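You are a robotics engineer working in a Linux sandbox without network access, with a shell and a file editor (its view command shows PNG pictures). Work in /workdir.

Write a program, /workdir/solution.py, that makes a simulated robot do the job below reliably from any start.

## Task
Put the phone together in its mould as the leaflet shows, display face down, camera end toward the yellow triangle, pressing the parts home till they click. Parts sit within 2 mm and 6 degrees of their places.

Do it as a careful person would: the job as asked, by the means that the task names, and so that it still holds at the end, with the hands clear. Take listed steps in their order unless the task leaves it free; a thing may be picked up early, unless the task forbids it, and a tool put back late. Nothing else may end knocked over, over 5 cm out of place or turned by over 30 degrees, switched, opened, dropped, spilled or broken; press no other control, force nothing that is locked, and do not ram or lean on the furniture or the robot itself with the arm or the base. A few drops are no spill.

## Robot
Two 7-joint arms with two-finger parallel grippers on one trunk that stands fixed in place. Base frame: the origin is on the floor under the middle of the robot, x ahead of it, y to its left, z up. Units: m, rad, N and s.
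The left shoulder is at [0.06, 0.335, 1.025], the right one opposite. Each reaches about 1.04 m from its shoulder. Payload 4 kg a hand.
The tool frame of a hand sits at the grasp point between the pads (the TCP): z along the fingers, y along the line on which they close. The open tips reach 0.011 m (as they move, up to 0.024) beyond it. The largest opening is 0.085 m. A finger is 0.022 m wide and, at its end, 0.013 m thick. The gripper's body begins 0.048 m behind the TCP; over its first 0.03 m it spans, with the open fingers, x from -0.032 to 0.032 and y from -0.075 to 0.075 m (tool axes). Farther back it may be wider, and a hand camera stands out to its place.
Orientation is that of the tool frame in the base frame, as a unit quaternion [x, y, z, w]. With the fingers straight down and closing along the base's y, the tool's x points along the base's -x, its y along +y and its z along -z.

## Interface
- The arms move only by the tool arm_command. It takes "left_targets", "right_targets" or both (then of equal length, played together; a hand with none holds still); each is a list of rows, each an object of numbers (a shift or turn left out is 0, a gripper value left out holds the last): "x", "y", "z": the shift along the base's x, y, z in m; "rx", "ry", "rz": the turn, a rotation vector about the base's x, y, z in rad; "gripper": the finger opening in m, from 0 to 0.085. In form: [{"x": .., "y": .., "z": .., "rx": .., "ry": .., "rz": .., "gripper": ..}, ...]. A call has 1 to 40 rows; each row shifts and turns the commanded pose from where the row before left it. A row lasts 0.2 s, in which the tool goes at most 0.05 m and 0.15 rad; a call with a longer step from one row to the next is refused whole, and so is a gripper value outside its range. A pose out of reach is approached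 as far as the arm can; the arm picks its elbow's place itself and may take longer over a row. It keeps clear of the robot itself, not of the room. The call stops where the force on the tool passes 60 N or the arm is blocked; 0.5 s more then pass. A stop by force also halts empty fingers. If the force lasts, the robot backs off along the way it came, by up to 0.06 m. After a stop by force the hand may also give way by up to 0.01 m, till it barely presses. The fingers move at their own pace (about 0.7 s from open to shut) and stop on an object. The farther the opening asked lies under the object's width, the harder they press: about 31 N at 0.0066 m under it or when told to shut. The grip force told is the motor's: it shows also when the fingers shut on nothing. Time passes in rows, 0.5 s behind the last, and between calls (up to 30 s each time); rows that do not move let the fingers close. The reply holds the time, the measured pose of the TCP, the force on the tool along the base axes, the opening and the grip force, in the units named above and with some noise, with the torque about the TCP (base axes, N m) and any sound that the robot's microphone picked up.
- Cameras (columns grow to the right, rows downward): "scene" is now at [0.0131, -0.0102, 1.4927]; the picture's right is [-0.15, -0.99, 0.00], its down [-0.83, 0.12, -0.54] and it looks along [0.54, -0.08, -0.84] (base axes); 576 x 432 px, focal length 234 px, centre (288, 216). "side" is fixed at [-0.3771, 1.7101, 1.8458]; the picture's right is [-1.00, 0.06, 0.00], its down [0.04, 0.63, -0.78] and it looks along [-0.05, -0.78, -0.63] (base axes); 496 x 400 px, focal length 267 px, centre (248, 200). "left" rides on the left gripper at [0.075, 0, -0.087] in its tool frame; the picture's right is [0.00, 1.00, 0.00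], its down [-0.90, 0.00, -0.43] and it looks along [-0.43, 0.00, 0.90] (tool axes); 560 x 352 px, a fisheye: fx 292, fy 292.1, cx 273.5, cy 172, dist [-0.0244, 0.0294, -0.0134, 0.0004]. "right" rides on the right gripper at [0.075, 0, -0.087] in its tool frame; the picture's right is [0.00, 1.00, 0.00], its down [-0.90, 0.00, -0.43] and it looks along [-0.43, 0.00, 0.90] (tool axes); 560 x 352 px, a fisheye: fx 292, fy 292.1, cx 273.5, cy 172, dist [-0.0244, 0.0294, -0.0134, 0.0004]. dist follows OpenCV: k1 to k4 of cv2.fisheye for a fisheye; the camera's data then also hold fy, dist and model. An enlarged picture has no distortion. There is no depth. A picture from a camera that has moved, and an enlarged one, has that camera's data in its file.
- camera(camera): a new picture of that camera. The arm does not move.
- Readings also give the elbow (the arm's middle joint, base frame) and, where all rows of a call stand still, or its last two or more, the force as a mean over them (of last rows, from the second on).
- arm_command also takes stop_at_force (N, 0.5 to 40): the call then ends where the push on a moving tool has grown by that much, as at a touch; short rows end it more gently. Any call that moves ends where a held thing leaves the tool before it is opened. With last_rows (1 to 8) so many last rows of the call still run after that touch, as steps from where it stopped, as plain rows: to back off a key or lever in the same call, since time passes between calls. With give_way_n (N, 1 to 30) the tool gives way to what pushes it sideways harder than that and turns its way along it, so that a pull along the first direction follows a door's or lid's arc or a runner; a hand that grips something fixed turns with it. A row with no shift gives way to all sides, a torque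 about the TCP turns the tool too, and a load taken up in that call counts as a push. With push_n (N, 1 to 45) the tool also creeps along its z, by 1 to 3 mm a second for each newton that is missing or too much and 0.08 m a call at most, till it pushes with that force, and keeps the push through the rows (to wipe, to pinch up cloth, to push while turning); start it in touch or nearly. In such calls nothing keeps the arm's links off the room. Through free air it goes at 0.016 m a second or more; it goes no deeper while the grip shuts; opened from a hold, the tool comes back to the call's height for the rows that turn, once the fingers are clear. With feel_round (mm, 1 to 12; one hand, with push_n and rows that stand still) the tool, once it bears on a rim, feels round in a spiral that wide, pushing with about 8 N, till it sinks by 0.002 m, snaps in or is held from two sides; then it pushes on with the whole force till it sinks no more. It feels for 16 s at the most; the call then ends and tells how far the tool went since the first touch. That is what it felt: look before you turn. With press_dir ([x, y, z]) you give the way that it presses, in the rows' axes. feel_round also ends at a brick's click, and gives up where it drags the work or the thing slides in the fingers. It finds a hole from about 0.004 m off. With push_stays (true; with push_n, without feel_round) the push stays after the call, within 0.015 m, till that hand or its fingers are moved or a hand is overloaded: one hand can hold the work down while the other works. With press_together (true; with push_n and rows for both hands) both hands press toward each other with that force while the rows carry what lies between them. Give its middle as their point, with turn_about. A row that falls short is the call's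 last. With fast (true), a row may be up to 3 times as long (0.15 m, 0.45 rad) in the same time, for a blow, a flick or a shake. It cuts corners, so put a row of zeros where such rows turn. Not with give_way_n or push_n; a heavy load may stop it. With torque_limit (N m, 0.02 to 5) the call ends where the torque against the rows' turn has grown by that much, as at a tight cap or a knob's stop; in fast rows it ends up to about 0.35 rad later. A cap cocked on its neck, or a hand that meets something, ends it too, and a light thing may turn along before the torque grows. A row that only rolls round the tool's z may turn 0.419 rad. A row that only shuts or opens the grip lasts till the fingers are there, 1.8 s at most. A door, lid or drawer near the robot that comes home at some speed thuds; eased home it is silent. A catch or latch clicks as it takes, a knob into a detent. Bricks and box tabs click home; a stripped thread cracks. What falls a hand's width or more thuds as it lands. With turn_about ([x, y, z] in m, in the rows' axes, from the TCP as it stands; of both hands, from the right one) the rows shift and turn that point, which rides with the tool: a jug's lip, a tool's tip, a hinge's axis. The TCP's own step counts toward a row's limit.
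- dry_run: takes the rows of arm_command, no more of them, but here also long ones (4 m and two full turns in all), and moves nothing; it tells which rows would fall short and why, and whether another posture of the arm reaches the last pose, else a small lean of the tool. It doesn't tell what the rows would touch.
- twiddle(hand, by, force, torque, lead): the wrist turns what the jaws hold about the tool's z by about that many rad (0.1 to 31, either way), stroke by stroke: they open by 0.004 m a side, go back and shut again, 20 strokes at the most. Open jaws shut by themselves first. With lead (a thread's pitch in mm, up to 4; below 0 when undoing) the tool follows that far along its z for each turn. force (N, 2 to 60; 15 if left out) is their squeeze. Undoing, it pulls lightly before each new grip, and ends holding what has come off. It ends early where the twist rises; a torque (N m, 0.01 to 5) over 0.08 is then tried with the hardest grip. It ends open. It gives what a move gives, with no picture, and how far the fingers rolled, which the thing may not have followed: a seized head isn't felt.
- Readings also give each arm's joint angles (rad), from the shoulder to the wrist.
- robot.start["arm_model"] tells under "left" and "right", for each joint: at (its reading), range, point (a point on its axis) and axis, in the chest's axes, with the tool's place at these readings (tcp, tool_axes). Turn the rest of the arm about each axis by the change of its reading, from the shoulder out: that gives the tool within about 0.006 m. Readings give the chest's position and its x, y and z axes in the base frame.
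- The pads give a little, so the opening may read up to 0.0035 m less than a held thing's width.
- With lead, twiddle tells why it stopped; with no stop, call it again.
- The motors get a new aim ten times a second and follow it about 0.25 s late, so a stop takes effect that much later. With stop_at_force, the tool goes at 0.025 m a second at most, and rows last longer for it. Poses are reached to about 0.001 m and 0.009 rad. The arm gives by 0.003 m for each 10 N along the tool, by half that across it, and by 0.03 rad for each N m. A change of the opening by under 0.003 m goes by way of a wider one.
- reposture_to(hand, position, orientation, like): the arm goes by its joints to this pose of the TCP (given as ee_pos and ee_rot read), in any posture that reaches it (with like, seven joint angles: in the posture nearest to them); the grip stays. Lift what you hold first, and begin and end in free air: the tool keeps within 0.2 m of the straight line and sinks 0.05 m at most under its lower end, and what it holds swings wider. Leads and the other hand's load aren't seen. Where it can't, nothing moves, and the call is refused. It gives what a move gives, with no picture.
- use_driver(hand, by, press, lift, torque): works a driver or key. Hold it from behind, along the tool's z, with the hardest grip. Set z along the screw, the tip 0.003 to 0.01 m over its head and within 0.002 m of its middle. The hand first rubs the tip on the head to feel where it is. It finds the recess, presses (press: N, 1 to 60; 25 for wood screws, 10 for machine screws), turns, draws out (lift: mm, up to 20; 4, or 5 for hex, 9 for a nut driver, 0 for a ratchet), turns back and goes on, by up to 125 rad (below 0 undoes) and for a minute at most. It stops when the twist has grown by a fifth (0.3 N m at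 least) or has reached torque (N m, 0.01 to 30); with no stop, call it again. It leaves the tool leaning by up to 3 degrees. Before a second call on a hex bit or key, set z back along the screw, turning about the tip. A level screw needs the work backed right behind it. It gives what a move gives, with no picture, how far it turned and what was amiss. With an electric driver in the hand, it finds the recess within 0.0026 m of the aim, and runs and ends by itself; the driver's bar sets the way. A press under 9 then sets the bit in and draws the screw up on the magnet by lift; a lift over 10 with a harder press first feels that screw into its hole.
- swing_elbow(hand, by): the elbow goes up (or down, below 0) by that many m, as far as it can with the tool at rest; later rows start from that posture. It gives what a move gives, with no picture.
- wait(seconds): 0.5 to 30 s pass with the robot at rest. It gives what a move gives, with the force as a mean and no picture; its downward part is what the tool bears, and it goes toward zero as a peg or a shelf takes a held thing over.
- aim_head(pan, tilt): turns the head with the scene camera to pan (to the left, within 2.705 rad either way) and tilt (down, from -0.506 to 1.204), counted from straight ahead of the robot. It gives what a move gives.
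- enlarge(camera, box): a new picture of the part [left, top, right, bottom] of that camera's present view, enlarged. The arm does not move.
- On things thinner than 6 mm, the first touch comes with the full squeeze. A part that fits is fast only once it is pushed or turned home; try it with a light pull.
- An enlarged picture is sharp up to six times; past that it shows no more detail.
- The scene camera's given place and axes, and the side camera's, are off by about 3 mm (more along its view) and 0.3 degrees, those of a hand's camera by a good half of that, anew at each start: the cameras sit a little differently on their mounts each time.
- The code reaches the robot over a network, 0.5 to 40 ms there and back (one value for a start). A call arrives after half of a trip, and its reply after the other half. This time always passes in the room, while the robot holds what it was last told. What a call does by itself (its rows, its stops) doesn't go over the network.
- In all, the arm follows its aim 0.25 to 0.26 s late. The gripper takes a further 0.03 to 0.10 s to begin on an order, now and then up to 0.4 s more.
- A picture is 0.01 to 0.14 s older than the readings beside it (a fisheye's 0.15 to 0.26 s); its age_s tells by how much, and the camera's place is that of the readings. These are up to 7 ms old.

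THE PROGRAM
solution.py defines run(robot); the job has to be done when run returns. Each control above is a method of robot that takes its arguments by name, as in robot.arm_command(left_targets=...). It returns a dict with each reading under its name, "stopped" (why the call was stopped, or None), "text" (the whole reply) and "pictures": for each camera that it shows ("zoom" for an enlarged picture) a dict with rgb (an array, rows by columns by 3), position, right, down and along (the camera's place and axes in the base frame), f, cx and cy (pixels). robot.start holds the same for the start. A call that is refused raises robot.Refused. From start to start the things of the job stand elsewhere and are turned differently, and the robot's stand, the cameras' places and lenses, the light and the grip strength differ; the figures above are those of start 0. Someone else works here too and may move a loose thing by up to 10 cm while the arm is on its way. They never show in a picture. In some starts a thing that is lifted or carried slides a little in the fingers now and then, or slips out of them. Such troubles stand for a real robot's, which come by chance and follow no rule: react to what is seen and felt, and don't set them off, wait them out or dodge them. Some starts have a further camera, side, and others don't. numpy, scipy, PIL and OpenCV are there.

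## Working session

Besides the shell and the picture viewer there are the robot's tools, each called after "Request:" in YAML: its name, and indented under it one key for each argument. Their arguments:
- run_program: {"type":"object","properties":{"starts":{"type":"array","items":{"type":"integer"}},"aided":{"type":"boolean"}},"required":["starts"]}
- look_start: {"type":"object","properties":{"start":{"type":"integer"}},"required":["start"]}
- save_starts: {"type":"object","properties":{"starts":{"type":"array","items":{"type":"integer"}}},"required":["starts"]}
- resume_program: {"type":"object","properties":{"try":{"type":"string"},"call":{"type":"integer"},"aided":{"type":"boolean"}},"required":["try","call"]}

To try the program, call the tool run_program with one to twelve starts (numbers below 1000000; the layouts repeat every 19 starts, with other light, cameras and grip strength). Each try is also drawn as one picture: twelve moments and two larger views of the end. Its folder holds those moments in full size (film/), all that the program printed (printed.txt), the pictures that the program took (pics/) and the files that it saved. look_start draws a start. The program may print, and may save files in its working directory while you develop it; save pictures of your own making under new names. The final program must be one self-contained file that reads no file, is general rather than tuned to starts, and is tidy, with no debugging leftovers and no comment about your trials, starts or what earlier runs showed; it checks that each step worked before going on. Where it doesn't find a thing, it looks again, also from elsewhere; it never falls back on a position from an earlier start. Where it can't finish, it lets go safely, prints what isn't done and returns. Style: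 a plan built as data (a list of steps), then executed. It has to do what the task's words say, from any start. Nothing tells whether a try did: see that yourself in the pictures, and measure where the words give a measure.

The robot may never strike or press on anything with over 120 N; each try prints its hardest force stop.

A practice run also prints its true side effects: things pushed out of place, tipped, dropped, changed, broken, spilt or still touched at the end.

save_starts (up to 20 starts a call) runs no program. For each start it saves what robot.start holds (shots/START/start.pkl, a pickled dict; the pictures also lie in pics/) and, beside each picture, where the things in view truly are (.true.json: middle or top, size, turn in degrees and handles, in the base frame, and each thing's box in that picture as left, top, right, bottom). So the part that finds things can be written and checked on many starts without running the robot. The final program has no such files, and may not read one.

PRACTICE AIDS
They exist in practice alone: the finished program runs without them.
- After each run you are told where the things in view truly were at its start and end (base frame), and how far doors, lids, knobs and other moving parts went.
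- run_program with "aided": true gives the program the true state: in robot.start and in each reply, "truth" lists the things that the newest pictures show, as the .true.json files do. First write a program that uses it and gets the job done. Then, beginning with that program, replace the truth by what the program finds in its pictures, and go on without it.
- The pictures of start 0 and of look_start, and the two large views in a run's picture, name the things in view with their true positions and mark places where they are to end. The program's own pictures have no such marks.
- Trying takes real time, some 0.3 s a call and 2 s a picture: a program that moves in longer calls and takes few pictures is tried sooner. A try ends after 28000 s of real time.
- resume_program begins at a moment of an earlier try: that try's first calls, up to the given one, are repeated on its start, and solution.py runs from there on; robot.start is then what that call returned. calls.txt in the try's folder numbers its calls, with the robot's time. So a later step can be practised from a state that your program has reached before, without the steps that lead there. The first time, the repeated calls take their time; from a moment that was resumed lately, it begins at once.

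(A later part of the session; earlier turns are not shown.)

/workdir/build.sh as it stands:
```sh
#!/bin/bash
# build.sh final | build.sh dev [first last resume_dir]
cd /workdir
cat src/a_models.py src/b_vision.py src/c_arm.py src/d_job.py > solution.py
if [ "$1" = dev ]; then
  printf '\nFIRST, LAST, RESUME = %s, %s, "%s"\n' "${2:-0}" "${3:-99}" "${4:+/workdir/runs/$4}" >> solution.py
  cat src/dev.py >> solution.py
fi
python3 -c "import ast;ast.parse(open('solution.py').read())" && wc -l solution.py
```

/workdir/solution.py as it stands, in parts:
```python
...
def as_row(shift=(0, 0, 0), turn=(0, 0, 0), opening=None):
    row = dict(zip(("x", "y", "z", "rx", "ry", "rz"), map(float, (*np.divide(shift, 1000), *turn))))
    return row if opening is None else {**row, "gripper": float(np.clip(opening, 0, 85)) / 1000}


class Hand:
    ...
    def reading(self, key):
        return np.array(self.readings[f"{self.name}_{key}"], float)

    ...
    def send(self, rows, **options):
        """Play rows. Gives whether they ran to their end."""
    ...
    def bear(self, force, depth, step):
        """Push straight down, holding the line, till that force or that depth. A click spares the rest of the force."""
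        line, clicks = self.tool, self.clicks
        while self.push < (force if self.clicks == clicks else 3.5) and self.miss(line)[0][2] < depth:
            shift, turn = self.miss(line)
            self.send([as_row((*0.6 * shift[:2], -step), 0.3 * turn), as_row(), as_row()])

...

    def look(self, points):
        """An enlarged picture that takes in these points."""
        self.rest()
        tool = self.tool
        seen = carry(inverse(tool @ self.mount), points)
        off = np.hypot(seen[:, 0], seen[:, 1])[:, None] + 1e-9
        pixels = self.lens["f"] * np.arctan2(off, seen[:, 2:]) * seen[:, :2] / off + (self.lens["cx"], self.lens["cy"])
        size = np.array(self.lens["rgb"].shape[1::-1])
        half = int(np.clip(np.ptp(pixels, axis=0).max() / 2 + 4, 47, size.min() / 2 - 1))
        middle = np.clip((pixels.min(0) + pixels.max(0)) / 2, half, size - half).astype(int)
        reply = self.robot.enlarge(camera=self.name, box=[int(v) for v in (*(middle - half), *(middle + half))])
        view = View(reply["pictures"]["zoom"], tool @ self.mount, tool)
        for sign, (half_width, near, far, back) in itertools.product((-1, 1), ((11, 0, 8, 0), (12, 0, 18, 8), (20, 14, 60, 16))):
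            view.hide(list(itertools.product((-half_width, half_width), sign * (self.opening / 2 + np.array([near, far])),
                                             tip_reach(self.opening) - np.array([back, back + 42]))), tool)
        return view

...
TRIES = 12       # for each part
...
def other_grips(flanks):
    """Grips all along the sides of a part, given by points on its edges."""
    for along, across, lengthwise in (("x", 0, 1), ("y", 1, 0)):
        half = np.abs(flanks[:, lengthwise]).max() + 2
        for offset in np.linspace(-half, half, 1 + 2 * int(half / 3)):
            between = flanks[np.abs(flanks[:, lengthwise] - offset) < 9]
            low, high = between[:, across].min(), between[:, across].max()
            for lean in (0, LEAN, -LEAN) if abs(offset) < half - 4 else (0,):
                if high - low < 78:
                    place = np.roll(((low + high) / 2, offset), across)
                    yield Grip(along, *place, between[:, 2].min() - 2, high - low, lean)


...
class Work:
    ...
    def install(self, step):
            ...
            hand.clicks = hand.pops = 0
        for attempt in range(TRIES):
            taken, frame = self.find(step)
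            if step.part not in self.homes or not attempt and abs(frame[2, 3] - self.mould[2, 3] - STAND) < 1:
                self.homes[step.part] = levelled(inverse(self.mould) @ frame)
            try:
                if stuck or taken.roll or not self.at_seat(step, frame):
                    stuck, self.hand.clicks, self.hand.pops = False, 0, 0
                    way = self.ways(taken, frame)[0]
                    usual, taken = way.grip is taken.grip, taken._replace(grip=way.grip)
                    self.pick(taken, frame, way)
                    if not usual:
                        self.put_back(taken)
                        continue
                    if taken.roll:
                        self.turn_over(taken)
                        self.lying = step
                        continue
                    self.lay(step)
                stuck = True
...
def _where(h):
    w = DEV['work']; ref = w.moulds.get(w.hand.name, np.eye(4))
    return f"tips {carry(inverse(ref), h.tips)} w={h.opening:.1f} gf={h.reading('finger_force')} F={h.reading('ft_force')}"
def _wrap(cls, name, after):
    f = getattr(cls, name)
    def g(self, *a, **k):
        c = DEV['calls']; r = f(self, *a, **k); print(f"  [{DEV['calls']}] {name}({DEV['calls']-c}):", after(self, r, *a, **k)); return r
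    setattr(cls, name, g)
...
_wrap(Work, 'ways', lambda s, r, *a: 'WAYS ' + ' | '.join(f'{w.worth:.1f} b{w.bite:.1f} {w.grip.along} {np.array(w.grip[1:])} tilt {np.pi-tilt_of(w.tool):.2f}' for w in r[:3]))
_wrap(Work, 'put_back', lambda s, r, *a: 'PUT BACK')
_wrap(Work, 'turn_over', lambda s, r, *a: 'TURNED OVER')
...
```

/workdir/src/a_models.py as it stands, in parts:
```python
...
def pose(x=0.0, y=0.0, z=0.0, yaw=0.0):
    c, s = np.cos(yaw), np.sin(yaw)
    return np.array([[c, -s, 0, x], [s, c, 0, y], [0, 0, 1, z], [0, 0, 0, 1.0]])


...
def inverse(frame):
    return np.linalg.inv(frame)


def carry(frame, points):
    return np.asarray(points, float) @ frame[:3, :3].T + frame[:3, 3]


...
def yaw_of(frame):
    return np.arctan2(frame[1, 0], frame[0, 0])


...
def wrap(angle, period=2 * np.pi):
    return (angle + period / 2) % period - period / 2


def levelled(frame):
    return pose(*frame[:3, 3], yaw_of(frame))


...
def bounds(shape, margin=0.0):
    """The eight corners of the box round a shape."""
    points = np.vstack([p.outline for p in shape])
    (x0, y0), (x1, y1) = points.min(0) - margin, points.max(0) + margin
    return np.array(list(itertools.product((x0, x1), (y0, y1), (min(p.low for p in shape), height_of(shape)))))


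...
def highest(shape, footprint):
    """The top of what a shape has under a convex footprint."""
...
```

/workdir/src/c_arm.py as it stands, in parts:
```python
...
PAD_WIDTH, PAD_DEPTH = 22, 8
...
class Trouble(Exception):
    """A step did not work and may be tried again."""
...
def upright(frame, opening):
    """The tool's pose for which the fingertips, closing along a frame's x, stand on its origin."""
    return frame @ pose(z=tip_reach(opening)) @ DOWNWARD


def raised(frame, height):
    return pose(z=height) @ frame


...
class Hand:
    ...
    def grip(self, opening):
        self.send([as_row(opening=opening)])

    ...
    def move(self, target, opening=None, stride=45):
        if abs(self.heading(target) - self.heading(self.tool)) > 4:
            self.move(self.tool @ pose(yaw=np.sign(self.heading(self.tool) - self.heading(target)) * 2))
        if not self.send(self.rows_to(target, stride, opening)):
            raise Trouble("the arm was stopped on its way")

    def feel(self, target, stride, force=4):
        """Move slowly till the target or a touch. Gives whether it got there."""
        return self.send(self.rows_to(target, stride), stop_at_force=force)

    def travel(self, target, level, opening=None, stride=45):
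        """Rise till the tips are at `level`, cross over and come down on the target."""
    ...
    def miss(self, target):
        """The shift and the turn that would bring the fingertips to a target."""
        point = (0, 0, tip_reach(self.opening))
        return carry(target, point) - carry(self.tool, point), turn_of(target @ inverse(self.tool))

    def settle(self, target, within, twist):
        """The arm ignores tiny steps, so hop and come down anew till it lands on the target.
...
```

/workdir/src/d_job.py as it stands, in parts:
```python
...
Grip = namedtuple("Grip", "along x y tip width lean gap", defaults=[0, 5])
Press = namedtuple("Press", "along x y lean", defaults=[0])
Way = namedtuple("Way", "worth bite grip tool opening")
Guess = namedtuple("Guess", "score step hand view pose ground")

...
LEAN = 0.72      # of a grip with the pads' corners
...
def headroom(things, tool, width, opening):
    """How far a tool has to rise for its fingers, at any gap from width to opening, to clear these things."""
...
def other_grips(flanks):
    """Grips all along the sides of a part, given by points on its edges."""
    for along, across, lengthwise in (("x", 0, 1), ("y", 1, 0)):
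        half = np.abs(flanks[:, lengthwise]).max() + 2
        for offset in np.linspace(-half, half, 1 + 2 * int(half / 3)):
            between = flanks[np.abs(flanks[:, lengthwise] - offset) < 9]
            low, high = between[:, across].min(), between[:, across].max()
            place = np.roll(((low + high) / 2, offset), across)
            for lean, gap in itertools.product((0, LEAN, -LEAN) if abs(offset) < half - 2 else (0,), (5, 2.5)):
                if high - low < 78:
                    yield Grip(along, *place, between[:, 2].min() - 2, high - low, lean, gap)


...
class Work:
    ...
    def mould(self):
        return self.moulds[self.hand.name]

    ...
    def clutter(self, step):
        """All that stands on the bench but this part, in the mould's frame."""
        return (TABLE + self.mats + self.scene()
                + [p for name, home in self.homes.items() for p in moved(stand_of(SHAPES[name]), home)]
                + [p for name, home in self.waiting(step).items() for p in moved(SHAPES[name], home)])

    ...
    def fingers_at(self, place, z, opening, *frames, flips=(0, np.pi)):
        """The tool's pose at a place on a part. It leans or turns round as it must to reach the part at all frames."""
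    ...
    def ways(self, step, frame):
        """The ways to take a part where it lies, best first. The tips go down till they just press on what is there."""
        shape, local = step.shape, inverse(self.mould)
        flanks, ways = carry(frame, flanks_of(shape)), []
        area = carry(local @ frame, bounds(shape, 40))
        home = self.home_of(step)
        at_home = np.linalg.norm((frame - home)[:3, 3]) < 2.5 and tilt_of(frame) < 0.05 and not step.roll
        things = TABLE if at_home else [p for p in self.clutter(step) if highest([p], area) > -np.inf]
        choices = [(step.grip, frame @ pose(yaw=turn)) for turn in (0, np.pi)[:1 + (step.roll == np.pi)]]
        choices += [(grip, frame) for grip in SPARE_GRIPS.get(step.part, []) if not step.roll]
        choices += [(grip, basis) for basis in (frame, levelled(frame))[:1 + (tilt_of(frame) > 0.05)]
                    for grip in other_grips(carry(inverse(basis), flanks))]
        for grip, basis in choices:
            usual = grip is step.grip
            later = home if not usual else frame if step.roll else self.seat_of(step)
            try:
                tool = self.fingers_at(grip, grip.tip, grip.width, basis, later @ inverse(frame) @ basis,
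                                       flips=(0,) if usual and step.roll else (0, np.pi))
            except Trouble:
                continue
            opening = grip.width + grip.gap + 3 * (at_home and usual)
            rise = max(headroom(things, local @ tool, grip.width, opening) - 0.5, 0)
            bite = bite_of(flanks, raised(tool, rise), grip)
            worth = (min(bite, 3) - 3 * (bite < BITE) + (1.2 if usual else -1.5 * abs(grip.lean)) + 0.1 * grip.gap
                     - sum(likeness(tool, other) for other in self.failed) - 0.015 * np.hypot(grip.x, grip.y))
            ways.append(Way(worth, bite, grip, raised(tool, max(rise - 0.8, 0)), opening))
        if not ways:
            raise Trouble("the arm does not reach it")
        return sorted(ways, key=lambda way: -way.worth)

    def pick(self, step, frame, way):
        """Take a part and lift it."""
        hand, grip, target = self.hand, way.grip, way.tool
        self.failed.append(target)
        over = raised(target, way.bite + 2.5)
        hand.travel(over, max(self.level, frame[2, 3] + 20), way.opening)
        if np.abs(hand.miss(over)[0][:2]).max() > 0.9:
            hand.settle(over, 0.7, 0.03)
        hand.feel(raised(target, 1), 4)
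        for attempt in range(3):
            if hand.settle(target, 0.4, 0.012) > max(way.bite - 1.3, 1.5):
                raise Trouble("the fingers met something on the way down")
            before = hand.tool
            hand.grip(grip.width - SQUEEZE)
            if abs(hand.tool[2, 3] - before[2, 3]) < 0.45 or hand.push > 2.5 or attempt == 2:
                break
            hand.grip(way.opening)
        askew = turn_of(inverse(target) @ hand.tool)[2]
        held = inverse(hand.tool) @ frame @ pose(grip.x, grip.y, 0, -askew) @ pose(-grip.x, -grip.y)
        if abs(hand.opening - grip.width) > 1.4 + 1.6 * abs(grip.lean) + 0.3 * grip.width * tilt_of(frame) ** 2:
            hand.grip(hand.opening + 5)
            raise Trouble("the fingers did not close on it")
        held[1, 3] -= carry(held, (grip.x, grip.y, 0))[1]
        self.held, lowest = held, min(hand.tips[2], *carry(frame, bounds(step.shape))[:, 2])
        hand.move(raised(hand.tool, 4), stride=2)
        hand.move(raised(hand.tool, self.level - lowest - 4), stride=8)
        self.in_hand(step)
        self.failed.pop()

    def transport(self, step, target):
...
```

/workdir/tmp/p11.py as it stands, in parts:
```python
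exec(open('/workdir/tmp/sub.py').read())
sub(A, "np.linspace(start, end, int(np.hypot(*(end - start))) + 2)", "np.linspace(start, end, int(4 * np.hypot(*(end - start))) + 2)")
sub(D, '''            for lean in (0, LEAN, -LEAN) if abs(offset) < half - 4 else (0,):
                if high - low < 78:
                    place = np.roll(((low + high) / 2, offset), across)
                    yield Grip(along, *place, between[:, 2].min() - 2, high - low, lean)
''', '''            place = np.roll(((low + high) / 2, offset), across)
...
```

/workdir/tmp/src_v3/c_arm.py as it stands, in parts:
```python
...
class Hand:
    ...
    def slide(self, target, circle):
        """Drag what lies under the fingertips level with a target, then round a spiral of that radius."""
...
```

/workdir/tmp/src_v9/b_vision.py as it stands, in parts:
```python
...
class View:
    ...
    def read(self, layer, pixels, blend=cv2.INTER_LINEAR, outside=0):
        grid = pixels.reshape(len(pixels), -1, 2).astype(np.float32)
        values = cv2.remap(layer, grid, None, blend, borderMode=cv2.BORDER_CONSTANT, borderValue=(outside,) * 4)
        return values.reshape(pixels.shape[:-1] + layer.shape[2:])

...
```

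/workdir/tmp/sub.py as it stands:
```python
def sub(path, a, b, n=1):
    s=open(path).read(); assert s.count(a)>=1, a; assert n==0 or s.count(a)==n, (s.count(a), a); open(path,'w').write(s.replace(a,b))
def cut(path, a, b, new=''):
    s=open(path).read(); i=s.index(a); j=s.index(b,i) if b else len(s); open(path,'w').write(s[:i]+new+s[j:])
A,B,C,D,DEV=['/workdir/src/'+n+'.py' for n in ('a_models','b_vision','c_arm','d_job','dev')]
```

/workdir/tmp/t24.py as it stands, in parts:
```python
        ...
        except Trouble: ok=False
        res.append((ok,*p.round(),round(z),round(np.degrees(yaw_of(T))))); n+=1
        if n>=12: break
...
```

```bash
cd /workdir; cat tmp/e16.py; grep -h "^R\|^T" runs/047_start0/log.txt | cut -c1-200; ls runs | tail -20
```

```text
def _run(robot):
    w = Work(robot); w.prepare(); S = {s.part: s for s in PLAN}; w.play.update({n: np.eye(4) for n in SEATS})
    truth = lambda name: [(carry(inverse(w.mould), np.multiply(e['centre'], 1000)).round(), e['foot_top_z'], e['yaw'], e['tilt']) for e in DEV['truth'] or [] if name in e['name']]
    if abs(w.mould[0, 3] - 505) > 20 or abs(w.mould[1, 3] + 15) > 20:
        spots = {'lens cover': (175, 45), 'port cover': (168, -70), 'selfie camera': (168, -20), 'loudspeaker': (110, 55), 'main camera': (180, 120), 'charging board': (122, 120),
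                 'vibration motor': (215, 55), 'board cover': (-150, 50), 'link cable': (-155, 100)}
        for name, spot in spots.items():
            step = S[name]; w.last_seen = None; DEV['step'] = name
            try:
                frame = w.find(step); h = w.hand; width = 2 * bounds(SHAPES[name])[-1, 0]
                t = upright(frame @ pose(z=2) @ rigid(turn=(0.78, 0, 0)) @ pose(z=-4), width)
                h.move(raised(t, 25), width + 6); h.feel(raised(t, 1), 4); h.settle(t, 0.5, 0.02); h.grip(width - SQUEEZE)
                w.held = inverse(h.tool) @ frame; h.move(raised(h.tool, 4), stride=2); h.move(raised(h.tool, 45), stride=8)
                t = upright(w.mould @ pose(*spot, 12, np.pi) @ rigid(turn=(-1.25, 0, 0)), width)
                mid = upright(w.mould @ pose(*spot, 50, np.pi * 0.99 * h.side), width)
                h.move(mid); h.move(raised(t, 25)); ok = h.feel(t, 4, 3)
                print('R', name, ok, h.miss(t)[0], h.reading('joint angles'), h.reading('elbow'), 'part', (inverse(w.mould) @ h.tool @ w.held)[:3, 3], _where(h))
                h.grip(width + 6); w.held = None; h.move(raised(h.tool, 35), stride=8); h.move(mid)
                p = carry(w.mould, (*spot, -13)); w.survey([p]); print('R   ', DEV['calls'], truth(name))
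                tr = truth(name)
                if tr:
                    g = w.mould @ pose(*tr[0][0][:2], -13); above = w.fingers_at(Grip('x', 0, 0, 0, width), 37, width + 12, g)
                    for vp in (w.beside(above, g, 1), above):
                        h.travel(vp, w.level, width + 12); h.look(carry(g, bounds(SHAPES[name], 18)))
            except Trouble as e: print('T', name, e); w.held = None; w.let_go(step)
        return w.hand.park()
    name = 'main board'; step = S[name]; frame = w.find(step); w.pick(step, frame, w.ways(step, frame)[0]); h = w.hand; dest = w.mould @ pose(0, -128, -18)
    def down(width):
        t = raised(dest, 3) @ inverse(w.held); h.travel(raised(t, 3), w.level, stride=25); h.feel(raised(t, -3), 1.5, 2); h.grip(width + 4); w.held = None
        h.move(raised(h.tool, 10), stride=3)
    down(54)
    for yc, lean, push, squeeze in ((4, 0.78, 2, 4), (4, 0.78, 4, 3), (4, 0.95, 2, 4), (4, 0.95, 4, 5), (4, 1.1, 2, 4), (-7, 1.1, 2, 4), (4, 0.6, 2, 4)):
        w.last_seen = None; dest = w.inspect(step, dest, WOOD)
        t = upright(dest @ pose(0, yc, 0) @ rigid(turn=(lean, 0, 0)) @ pose(y=11), 58)
        h.move(raised(t, 25), 58); h.feel(raised(t, 2), 4); h._settle(raised(t, 1), 0.4, 0.012)
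        h.bear(push, 4, 1.1)
        z0 = h.tips[2] - dest[2, 3] - 11 * np.sin(lean); h.send([as_row(opening=54 - squeeze)]); h.rest()
        s = f"R yc {yc} lean {lean} push {push} sq {squeeze}: z0 {z0:.2f} -> {h.tips[2]-dest[2,3]- 11 * np.sin(lean):.2f} w {h.opening:.1f} gf {h.reading('finger_force')} F {h.push:.1f}"
        w.held = inverse(h.tool) @ dest
        try:
            h.move(raised(h.tool, 5), stride=2); h.move(raised(h.tool, 25), stride=5); h.look(carry(dest, bounds(SHAPES[name]) + (0, 0, 28)))
            print(s, f"| up w {h.opening:.1f} gf {h.reading('finger_force')}", DEV['calls'], [t[1:] for t in truth(name)])
            if truth(name) and truth(name)[0][1][0] > 0.75: down(54)
        except Trouble as e:
            print(s, '|', e); h.move(raised(h.tool, 15), stride=5)
        w.held = None
    w.hand.park()
TAIL = 24
R yc 4 lean 0.78 push 2 sq 4: z0 -0.15 -> -0.06 w 52.1 gf 9.3 F 5.7 | up w 52.1 gf 8.1 135 [([0.768, 0.77], -90.0, 0)]
R yc 4 lean 0.78 push 4 sq 3: z0 0.00 -> -0.12 w 53.4 gf 6.2 F 9.0 | up w 53.4 gf 5.1 162 [([0.765, 0.768], -90.0, 0)]
R yc 4 lean 0.95 push 2 sq 4: z0 -0.08 -> -0.06 w 52.2 gf 8.4 F 3.5 | up w 52.8 gf 8.5 190 [([0.768, 0.771], -90.0, 0)]
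R yc 4 lean 0.95 push 4 sq 5: z0 -0.11 -> -0.07 w 52.3 gf 11.7 F 6.5 | up w 52.5 gf 12.3 218 [([0.768, 0.77], -90.0, 0)]
R yc 4 lean 1.1 push 2 sq 4: z0 -0.31 -> -0.18 w 54.0 gf 11.5 F 5.3 | up w 53.1 gf 10.1 242 [([0.768, 0.77], -90.0, 0)]
R yc -7 lean 1.1 push 2 sq 4: z0 0.04 -> 0.73 w 50.2 gf 0.0 F 6.7 | it slipped out of the fingers
R yc 4 lean 0.6 push 2 sq 4: z0 -0.33 -> -0.21 w 52.6 gf 8.5 F 4.8 | up w 52.6 gf 7.8 285 [([0.769, 0.771], -90.0, 0)]
039_start0
039_start2
040_start0
041_start0
042_start0
043_start22
043_start23
044_start22
046_start22
046_start24
046_start25
046_start26
047_start0
047_start2
048_start0
048_start2
049_start27
049_start28
049_start29
049_start30
```

```bash
cd /workdir; cat > tmp/p12.py <<'E'
exec(open('/workdir/tmp/sub.py').read())
sub(D, '''            for lean, gap in itertools.product((0, LEAN, -LEAN) if abs(offset) < half - 2 else (0,), (5, 2.5)):
                if high - low < 78:
                    yield Grip(along, *place, between[:, 2].min() - 2, high - low, lean, gap)
''', '''            for lean in (0, LEAN, -LEAN) if abs(offset) < half - 4 else (0,):
                if high - low < 78:
                    yield Grip(along, *place, between[:, 2].min() - 2, high - low, lean)
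''')
sub(D, " + 0.1 * grip.gap", "")
sub(D, '''        if not ways:
            raise Trouble("the arm does not reach it")
        return sorted(ways, key=lambda way: -way.worth)
''', '''        if not ways:
            raise Trouble("the arm does not reach it")
        return sorted(ways, key=lambda way: -way.worth)

    def shoves(self, step, frame):
        """The ways to push a part over free, level ground with the shut fingers, whose flat side squares it."""
        lies, things, corners = levelled(inverse(self.mould) @ frame), self.clutter(step), bounds(step.shape)
        for heading, distance in itertools.product(np.arange(12) * np.pi / 6, (10, 20, 32, 46, 62)):
            line, askew = pose(*lies[:3, 3], heading), yaw_of(lies) - heading
            goal = line @ pose(distance, yaw=askew - wrap(askew, np.pi / 2))
            rear = [carry(inverse(line) @ at, corners)[:, 0].min() - PAD_DEPTH for at in (lies, goal)]
            path = [line @ pose(x) for x in np.linspace(rear[0] - 2, rear[1], 4)]
            grounds = [highest(things, np.vstack([carry(lies, corners), carry(goal, corners)])),
                       highest(things, carry(goal, corners / 8))]
            if (np.abs(np.subtract(grounds, lies[2, 3])).max() < 1
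                    and all(headroom(things, upright(at, 0), 0, 0) < 1.2 for at in path)):
                with suppress(Trouble):
                    start = self.fingers_at(Press("x", 0, 0), 0, 0, self.mould @ path[0], self.mould @ path[-1])
                    worth = self.ways(step, self.mould @ goal)[0].worth - 0.01 * distance
                    yield Shove(worth, start, self.mould[:3, :3] @ (path[-1] - path[0])[:3, 3])

    def shove(self, shove):
        hand = self.hand
        hand.travel(raised(shove.start, 8), self.level, 0)
        hand.grip(0)
        hand.settle(raised(shove.start, 8), 0.7, 0.03)
        hand.feel(raised(shove.start, 0.5), 3, 2)
        if hand.miss(shove.start)[0][2] < -2:
            raise Trouble("the fingers met something on the way down")
        hand.slide(shove.shift)
        self.last_seen = pose(*shove.shift) @ self.last_seen
        hand.move(pose(*-1.5 * shove.shift / np.linalg.norm(shove.shift)) @ raised(hand.tool, 12), stride=3)
''')
sub(D, 'Guess = namedtuple(', 'Shove = namedtuple("Shove", "worth start shift")\nGuess = namedtuple(')
E
python3 tmp/p12.py; cat tmp/e15.py | head -40; sed -i 's/^        res.append((ok,/        if not ok:\n            t0=time.time(); sh=max(w.shoves(st,w.mould@T),key=lambda s:s.worth,default=None); print("    ",p.round(),round(z),round(np.degrees(yaw_of(T))),sh and (round(sh.worth,1),(inverse(w.mould)[:3,:3]@sh.shift).round()),f"{time.time()-t0:.0f}s",flush=True)\n        res.append((ok,/' tmp/t24.py;  time python3 tmp/t24.py "main board" "charging board" "selfie camera" "wide camera" "port cover" "board cover"
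```

```text
def _run(robot):
    robot.start['arm_model'] = pickle.load(open('/workdir/shots/3/start.pkl', 'rb'))['arm_model']
    w = Work(robot); h = w.hand = w.hands[1]; h.rest(); M = pose(505, -65.2, 757.8, -np.pi / 2)
    def show(s): print('R', s, h.reading('joint angles'), h.reading('elbow'), h.tool[:3, 3])
    show('now')
    def tgt(heading, lean, y, distance):
        camera = pose(*carry(M, (0, y, 0)), yaw_of(M) - heading * np.pi / 2) @ DOWNWARD @ rigid(turn=(0, -lean, 0)) @ pose(z=-distance, yaw=np.pi / 2)
        return camera @ inverse(MOUNT)
    T = tgt(1, 0.75, -30, 215); print('R target', T[:3, 3], np.linalg.norm(carry(T, h.wrist) - h.shoulder))
    print('R', robot.dry_run(right_targets=h.rows_to(T, 45))['text'].replace('\n', ' ')[:140]); print(robot.dry_run(right_targets=h.rows_to(T, 45))['text'])
    h.move(T); show('moved'); print(h.readings['text'])
    h.park(); show('parked')
    h.readings = robot.reposture_to(hand='right', position=(h.tool[:3, 3] / 1000).tolist(), orientation=[0, 1, 0, 0], like=(POSTURE * (-1, 1, 1, 1, 1, 1, 1)).tolist()); show('reposture')
    for v in ((0, 0.45, 0, 215), (1, 0.55, 50, 150), (1, 0.75, -30, 215), (1, 0.3, 0, 260), (1.6, 0.55, 0, 180)):
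        T = tgt(*v); h.move(T); show(f'{v} {np.linalg.norm(h.tool[:3,3]-T[:3,3]):.1f}')
    h.park(); show('parked')
    h = w.hand = w.hands[0]; h.rest(); show('left')
TAIL = 50
     [38. 27.] -11 -13 None 0s
     [56. 49.] -18 -3 None 0s
     [39. 42.] -11 24 None 0s
     [57. 17.] -18 12 None 0s
selfie camera 32 / 36 [(38, 27, -11, -13), (56, 49, -18, -3), (39, 42, -11, 24), (57, 17, -18, 12)]
     [-151.   72.] -13 8 (np.float64(0.8), array([ -0., -25.,  -0.])) 2s
     [-158.   53.] -13 36 (np.float64(0.9), array([ -0., -26.,  -0.])) 2s
     [-151.   64.] -13 2 (np.float64(0.9), array([ -0., -13.,  -0.])) 3s
     [-150.   60.] -13 9 (np.float64(-1.3), array([ 0., 16., -0.])) 2s
     [-159.   30.] -13 19 (np.float64(0.9), array([  0., -20.,   0.])) 2s
     [-151.   17.] -13 21 (np.float64(1.0), array([  0., -21.,   0.])) 3s
     [-155.   61.] -13 -31 (np.float64(0.9), array([-0., 24.,  0.])) 1s
     [-151.   27.] -13 4 (np.float64(1.0), array([ -0., -14.,   0.])) 2s
     [-161.   58.] -13 -22 (np.float64(0.9), array([-0., 21.,  0.])) 0s
     [-155.   34.] -13 -12 (np.float64(0.9), array([ -0., -17.,   0.])) 1s
     [-155.   47.] -13 6 (np.float64(-0.1), array([-0., 25.,  0.])) 1s
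     [-153.   62.] -13 -13 (np.float64(0.9), array([ 0., 18.,  0.])) 0s
     [-144.   57.] -13 -25 (np.float64(-1.2), array([ 0., 22.,  0.])) 2s
     [-87.  17.] -13 2 (np.float64(1.3), array([12.,  0., -0.])) 2s
     [-144.   70.] -13 -18 (np.float64(0.9), array([ -0., -20.,  -0.])) 2s
main board 21 / 36 [(-151, 72, -13, 8), (-158, 53, -13, 36), (-151, 64, -13, 2), (-150, 60, -13, 9), (-159, 30, -13, 19), (-151, 17, -13, 21), (-155, 61, -13, -31), (-151, 27, -13, 4)]
     [101.  45.] -13 -33 None 1s
     [-13.  52.] 5 -16 None 0s
     [56. 72.] -18 7 None 0s
wide camera 33 / 36 [(101, 45, -13, -33), (-13, 52, 5, -16), (56, 72, -18, 7)]
     [-20.  56.] 6 3 None 0s
board cover 35 / 36 [(-20, 56, 6, 3)]
     [62. 52.] -18 -7 None 0s
     [42. 31.] -11 -23 None 0s
     [119.  62.] -13 5 (np.float64(3.9), array([-13.,  -0.,  -0.])) 2s
     [94. 60.] -13 4 (np.float64(3.8), array([22., 13., -0.])) 2s
     [62. 64.] -18 7 None 0s
     [99. 22.] -13 -14 (np.float64(3.4), array([66.,  0.,  0.])) 2s
     [63. 43.] -13 -17 (np.float64(2.8), array([ 0., 14.,  0.])) 2s
     [ 17. -26.] 5 -3 (np.float64(3.6), array([-49.,   0.,   0.])) 1s
     [ 16. -23.] 5 -1 (np.float64(3.7), array([-33., -19.,   0.])) 1s
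charging board 27 / 36 [(62, 52, -18, -7), (42, 31, -11, -23), (119, 62, -13, 5), (94, 60, -13, 4), (62, 64, -18, 7), (99, 22, -13, -14), (63, 43, -13, -17), (17, -26, 5, -3)]
port cover 36 / 36 []
real	1m12.280s
user	1m12.368s
sys	0m0.060s
```

```bash
cd /workdir; grep -n "push_n" tmp/e1[0-4].py | cut -c1-260; grep -h "^R" runs/042_start0/log.txt runs/041_start0/log.txt | cut -c1-220
```

```text
tmp/e13.py:15:        h.send(h.rows_to(shift @ h.tool, 3), **(dict(push_n=push) if push else {})); print('R  ', _where(h)); h.grip(gap + 4)
tmp/e14.py:16:        h.send(h.rows_to(shift @ h.tool, 2), push_n=1.5); print('R  ', f'{z0 - w.mould[2, 3]:.1f}', _where(h))
R at [  -0.37 -133.07  -18.  ] 0.9 next side [([0.371, -0.015, 0.741], [0.74, 0.742], -89.0, 0)]
R   -18.1 tips [ -29.05 -133.8   -18.19] w=0.0 gf=23.7 F=[-0.3  1.7  3.6]
R at [   8.89 -132.53  -18.  ] 1.5 next outer [([0.372, -0.025, 0.741], [0.74, 0.742], -89.0, 0)]
R   -18.1 tips [  33.01 -132.4   -18.09] w=0.1 gf=24.9 F=[-0.1 -1.  -0.1]
R at [  -4.76 -133.18  -18.  ] 1.7 next side shovel [([0.371, -0.011, 0.741], [0.74, 0.742], -88.0, 0)]
R   -11.2 tips [ -30.86 -133.87  -12.68] w=0.2 gf=23.7 F=[ 0.3 -0.7  0.4]
R at [  -4.8 -132.8  -18. ] 1.8 next outer shovel [([0.371, -0.011, 0.741], [0.74, 0.742], -88.0, 0)]
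R   -14.4 tips [  20.89 -132.71  -14.43] w=0.0 gf=24.9 F=[0.2 0.1 0.5]
R at [  -4.72 -133.1   -18.  ] 1.7 next side rake [([0.371, -0.011, 0.741], [0.74, 0.742], -88.0, 0)]
R   -12.9 tips [ -34.55 -133.02  -12.9 ] w=0.0 gf=24.2 F=[-0.1  3.3  4.5]
R at [   3.05 -132.46  -18.  ] 2.3 next outer rake [([0.372, -0.019, 0.741], [0.74, 0.742], -88.0, 0)]
R   -14.4 tips [  31.08 -131.57  -14.48] w=0.0 gf=23.5 F=[ 0.1 -2.1  4.3]
R at [  -9.16 -132.6   -18.  ] 2.7 next  [([0.372, -0.007, 0.741], [0.74, 0.742], -88.0, 0)]
R at [-159.63   65.63  -13.  ] 0.5 next x 55 1.5 -8 0 [([0.57, 0.145, 0.746], [0.745, 0.747], -90.0, 0)]
R   tips [-166.05   66.85  -11.09] w=55.7 gf=1.5 F=[-0.4 -2.1  4.1]
R at [-160.9    65.87  -13.  ] 0.7 next x 53 1.5 0 -4 [([0.57, 0.146, 0.746], [0.745, 0.747], -90.0, 0)]
R   tips [-161.01   62.88  -13.2 ] w=53.2 gf=0.6 F=[1.6 0.  1. ]
R at [-160.96   65.72  -13.  ] 0.5 next x 53 0 -8 0 [([0.569, 0.146, 0.746], [0.745, 0.747], -90.0, 0)]
R   tips [-166.89   65.85  -10.98] w=53.8 gf=1.6 F=[-0.8 -1.8  3. ]
R at [-162.23   65.47  -13.  ] 0.8 next y 25.5 1.5 0 4 [([0.569, 0.147, 0.746], [0.745, 0.747], -90.0, 0)]
R   tips [-161.23   67.85   -5.15] w=26.3 gf=0.1 F=[-2.7 -2.5  2.5]
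R at [-162.08   65.82  -13.  ] 0.7 next x 55 1.5 -60.17967001983291 0 [([0.569, 0.147, 0.746], [0.745, 0.747], -90.0, 0)]
R   tips [-222.67   66.23  -10.97] w=55.3 gf=1.3 F=[ 0.7 -1.   2.2]
R at [-166.9    65.78  -13.  ] 1.0 [([0.57, 0.152, 0.746], [0.745, 0.747], -89.0, 0)]
R at [-166.57   66.02  -13.  ] 1.1 [([0.57, 0.152, 0.746], [0.745, 0.747], -89.0, 0)]
```

```bash
cd /workdir; cat > tmp/p13.py <<'E'
exec(open('/workdir/tmp/sub.py').read())
sub(C, '''    def look(self, points):''', '''    def slide(self, shift):
        """Go along the ground by that shift, just touching it, unless something resists."""
        self.bear(1.5, 2, 1.1)
        start, count = self.tool, int(np.linalg.norm(shift) / 3) + 1
        for share in np.arange(1, count + 1) / count:
            self.send([as_row(self.miss(pose(*share * shift) @ start)[0] * (0.5, 0.5, 0))] * 2, push_n=1.5)
            if np.hypot(*self.reading("ft_force")[:2]) > 7:
                break

    def look(self, points):''')
sub(D, "        half = np.abs(flanks[:, lengthwise]).max() + 2\n", "        half = np.abs(flanks[:, lengthwise]).max() + 5\n")
sub(D, "if abs(offset) < half - 4 else", "if abs(offset) < half - 7 else")
sub(D, '''                    way = self.ways(taken, frame)[0]
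''', '''                    way = self.ways(taken, frame)[0]
                    if way.worth < 0.3 and self.make_room(taken, frame, way.worth):
                        continue
''')
sub(D, '''    def shove(self, shove):
        hand = self.hand
''', '''    def make_room(self, step, frame, worth):
        """Push a part to where a grip of more worth can take it. Gives whether there is such a place."""
        hand, shove = self.hand, max(self.shoves(step, frame), key=lambda shove: shove.worth, default=None)
        if shove is None or shove.worth < worth + 0.5:
            return False
''')
sub(D, '''@ raised(hand.tool, 12), stride=3)

    def pick''', '''@ raised(hand.tool, 12), stride=3)
        return True

    def pick''')
sub(DEV, "_wrap(Work, 'put_back'", "_wrap(Work, 'make_room', lambda s, r, *a: f'MAKE ROOM {r}')\n_wrap(Hand, 'slide', lambda s, r, sh: f'{sh} ' + _where(s))\n_wrap(Work, 'put_back'")
E
python3 tmp/p13.py; python3 tmp/t24.py "selfie camera" "wide camera"; ./build.sh dev; cat tmp/e17.py >> solution.py; cat >> solution.py <<'E'
BUILD = 2; TRIES = 8
CASES = [[('main board', -153, 66, -11, 0.25, 0), ('charging board', 42, 6, -6, 0.1, 0), ('board cover', -150, 60, 18, 0, 2.03), ('selfie camera', 39, 20, -8, -0.2, 0)],
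         [('lens cover', 172, 54, 17, 0.0, 2.03), ('port cover', 168, -60, 15, 0, 2.03), ('charging board', 122, 65, 18, 0, 2.03), ('main board', -150, 25, -11, -0.3, 0)]]
E
```

```text
     [56. 49.] -18 -3 None 0s
     [39. 42.] -11 24 None 0s
     [57. 17.] -18 12 None 0s
selfie camera 33 / 36 [(56, 49, -18, -3), (39, 42, -11, 24), (57, 17, -18, 12)]
     [60. 31.] -18 -20 None 0s
     [40. 33.] -11 24 None 0s
     [57. 51.] -18 -9 None 0s
     [44. 51.] -11 19 None 0s
wide camera 32 / 36 [(60, 31, -18, -20), (40, 33, -11, 24), (57, 51, -18, -9), (44, 51, -11, 19)]
1657 solution.py
```

Request:
run_program:
  starts: [0,2]
  aided: true

```text
start 0: the program ran to its end; ended at 1014 s after 778 calls; force stops 0; side effects: none; picture: runs/050_start0/film.png
truly, at the start (base frame, m): cleaned display middle [0.438, 0.174, 0.754], turned -89.0 degrees; earpiece middle [0.421, -0.223, 0.755], turned -89.0 degrees; selfie camera middle [0.469, -0.222, 0.755], turned -89.0 degrees; vibration motor middle [0.517, -0.221, 0.755], turned -89.0 degrees; middle frame middle [0.439, 0.084, 0.755], turned -89.0 degrees; main board middle [0.548, 0.175, 0.754], turned -89.0 degrees; board cover middle [0.549, 0.085, 0.754], turned -89.0 degrees; small battery middle [0.622, 0.176, 0.755], turned -89.0 degrees; link cable middle [0.623, 0.086, 0.755], turned -89.0 degrees; phone back middle [0.463, -0.132, 0.756], turned -89.0 degrees; charging board middle [0.583, -0.116, 0.755], turned -89.0 degrees; main camera middle [0.584, -0.174, 0.755], turned -89.0 degrees; wide camera middle [0.585, -0.232, 0.755], turned -89.0 degrees; loudspeaker middle [0.647, -0.115, 0.755], turned -89.0 degrees; port cover middle [0.648, -0.173, 0.755], turned -89.0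 degrees; lens cover middle [0.649, -0.231, 0.754], turned -89.0 degrees
truly, at the end (base frame, m): cleaned display middle [0.505, -0.015, 0.759], turned -90.0 degrees; earpiece middle [0.421, -0.223, 0.755], turned -89.0 degrees; selfie camera middle [0.468, -0.222, 0.755], turned -89.0 degrees; vibration motor middle [0.517, -0.221, 0.755], turned -89.0 degrees; middle frame middle [0.505, -0.015, 0.762], turned -90.0 degrees; main board middle [0.548, 0.176, 0.754], turned -89.0 degrees; board cover middle [0.549, 0.085, 0.754], turned -90.0 degrees; small battery middle [0.622, 0.176, 0.755], turned -89.0 degrees; link cable middle [0.623, 0.086, 0.755], turned -89.0 degrees; phone back middle [0.463, -0.132, 0.756], turned -89.0 degrees; charging board middle [0.582, -0.117, 0.755], turned -90.0 degrees; main camera middle [0.584, -0.174, 0.755], turned -89.0 degrees; wide camera middle [0.585, -0.232, 0.755], turned -89.0 degrees; loudspeaker middle [0.647, -0.115, 0.755], turned -89.0 degrees; port cover middle [0.648, -0.173, 0.755], turned -89.0 degrees; lens cover middle [0.649, -0.231, 0.754], turned -89.0 degrees
R main board OK 63 0 (9) 0 (0)
charging board: the fingers did not close on it
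charging board: the fingers did not close on it
charging board: the fingers did not close on it
charging board: the fingers did not close on it
R charging board OK 201 0 (0) 0 (0) 0 (0) 0 (0) 0 (0) 0 (0) 0 (0)
board cover: its edges do not fit the pictures
board cover: the views of it do not agree
board cover: its edges do not fit the pictures
board cover: its edges do not fit the pictures
R board cover OK 119 180 (137) 0 (0)
R selfie camera OK 68 0 (0) 0 (0)
== done selfie camera calls 68 real 110s

start 2: the program ran to its end; ended at 1130 s after 798 calls; force stops 0; side effects: none; picture: runs/050_start2/film.png
truly, at the start (base frame, m): cleaned display middle [0.508, 0.195, 0.754], turned -87.0 degrees; earpiece middle [0.473, -0.221, 0.755], turned -93.0 degrees; selfie camera middle [0.521, -0.223, 0.755], turned -93.0 degrees; middle frame middle [0.512, 0.105, 0.755], turned -87.0 degrees; main board middle [0.618, 0.2, 0.754], turned -87.0 degrees; board cover middle [0.622, 0.11, 0.754], turned -87.0 degrees; small battery middle [0.692, 0.203, 0.755], turned -87.0 degrees; link cable middle [0.696, 0.113, 0.755], turned -87.0 degrees; phone back middle [0.521, -0.133, 0.756], turned -93.0 degrees; charging board middle [0.641, -0.125, 0.755], turned -93.0 degrees; main camera middle [0.639, -0.183, 0.755], turned -93.0 degrees; port cover middle [0.702, -0.186, 0.755], turned -93.0 degrees; lens cover middle [0.7, -0.244, 0.754], turned -93.0 degrees; spacer sleeve middle [0.465, 0.29, 0.762], turned -90.0 degrees; large parts board middle [0.588, 0.153, 0.748], turned -87.0 degrees; spacer sleeve middle [0.541, 0.29, 0.762], turned -90.0 degrees
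truly, at the end (base frame, m): cleaned display middle [0.508, 0.195, 0.754], turned -87.0 degrees; earpiece middle [0.473, -0.221, 0.755], turned -93.0 degrees; selfie camera middle [0.521, -0.223, 0.755], turned -92.0 degrees; vibration motor middle [0.569, -0.225, 0.755], turned -93.0 degrees; middle frame middle [0.505, 0.108, 0.755], turned -92.0 degrees; main board middle [0.583, 0.131, 0.746], turned -94.0 degrees; board cover middle [0.622, 0.11, 0.754], turned -87.0 degrees; small battery middle [0.692, 0.203, 0.755], turned -87.0 degrees; link cable middle [0.696, 0.113, 0.755], turned -87.0 degrees; phone back middle [0.521, -0.133, 0.756], turned -93.0 degrees; charging board middle [0.64, -0.125, 0.755], turned -93.0 degrees; main camera middle [0.639, -0.183, 0.755], turned -93.0 degrees; wide camera middle [0.636, -0.241, 0.755], turned -93.0 degrees; loudspeaker middle [0.705, -0.128, 0.755], turned -93.0 degrees; port cover middle [0.703, -0.185, 0.755], turned 87.0 degrees; lens cover middle [0.7, -0.241, 0.754], turned -92.0 degrees
truly, parts that move: press lid turns from 0 (shut) to 105 (open) degrees: -0 at the start, -0 to -0 on the way, -0 at the end; glass cleaner trigger turns from 0 (shut) to 20 (open) degrees: -0 at the start, -0 to -0 on the way, -0 at the end
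lens cover: what was seen is the lens cover fallen over
lens cover: it is not where it was seen
lens cover: what was seen is the lens cover fallen over
lens cover: it is not where it was seen
lens cover: the fingers did not close on it
lens cover: the views of it do not agree
lens cover: it is not where it was seen
lens cover: it is not where it was seen
lens cover: it is not where it was seen
lens cover: it is not where it was seen
lens cover: its edges do not fit the pictures
R lens cover OK 188 180 (180) 180 (180) 0 (0)
port cover: what was seen is the earpiece
port cover: it is not where it was seen
port cover: what was seen is the earpiece
port cover: the views of it do not agree
R port cover OK 106 90 (90) 0 (0)
charging board: it is not where it was seen
charging board: the views of it do not agree
charging board: the views of it do not agree
R charging board OK 90 180 (171) 0 (0)
main board: the fingers did not close on it
main board: it is not between the fingers
main board: the fingers did not close on it
main board: the fingers did not close on it
R main board FAILED the main board could not be put in 232 0 (25) 0 (25) 0 (24) 0 (26) 0 (24) 0 (34) 0 (0) 0 (0)
== done main board calls 232 real 507s
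```

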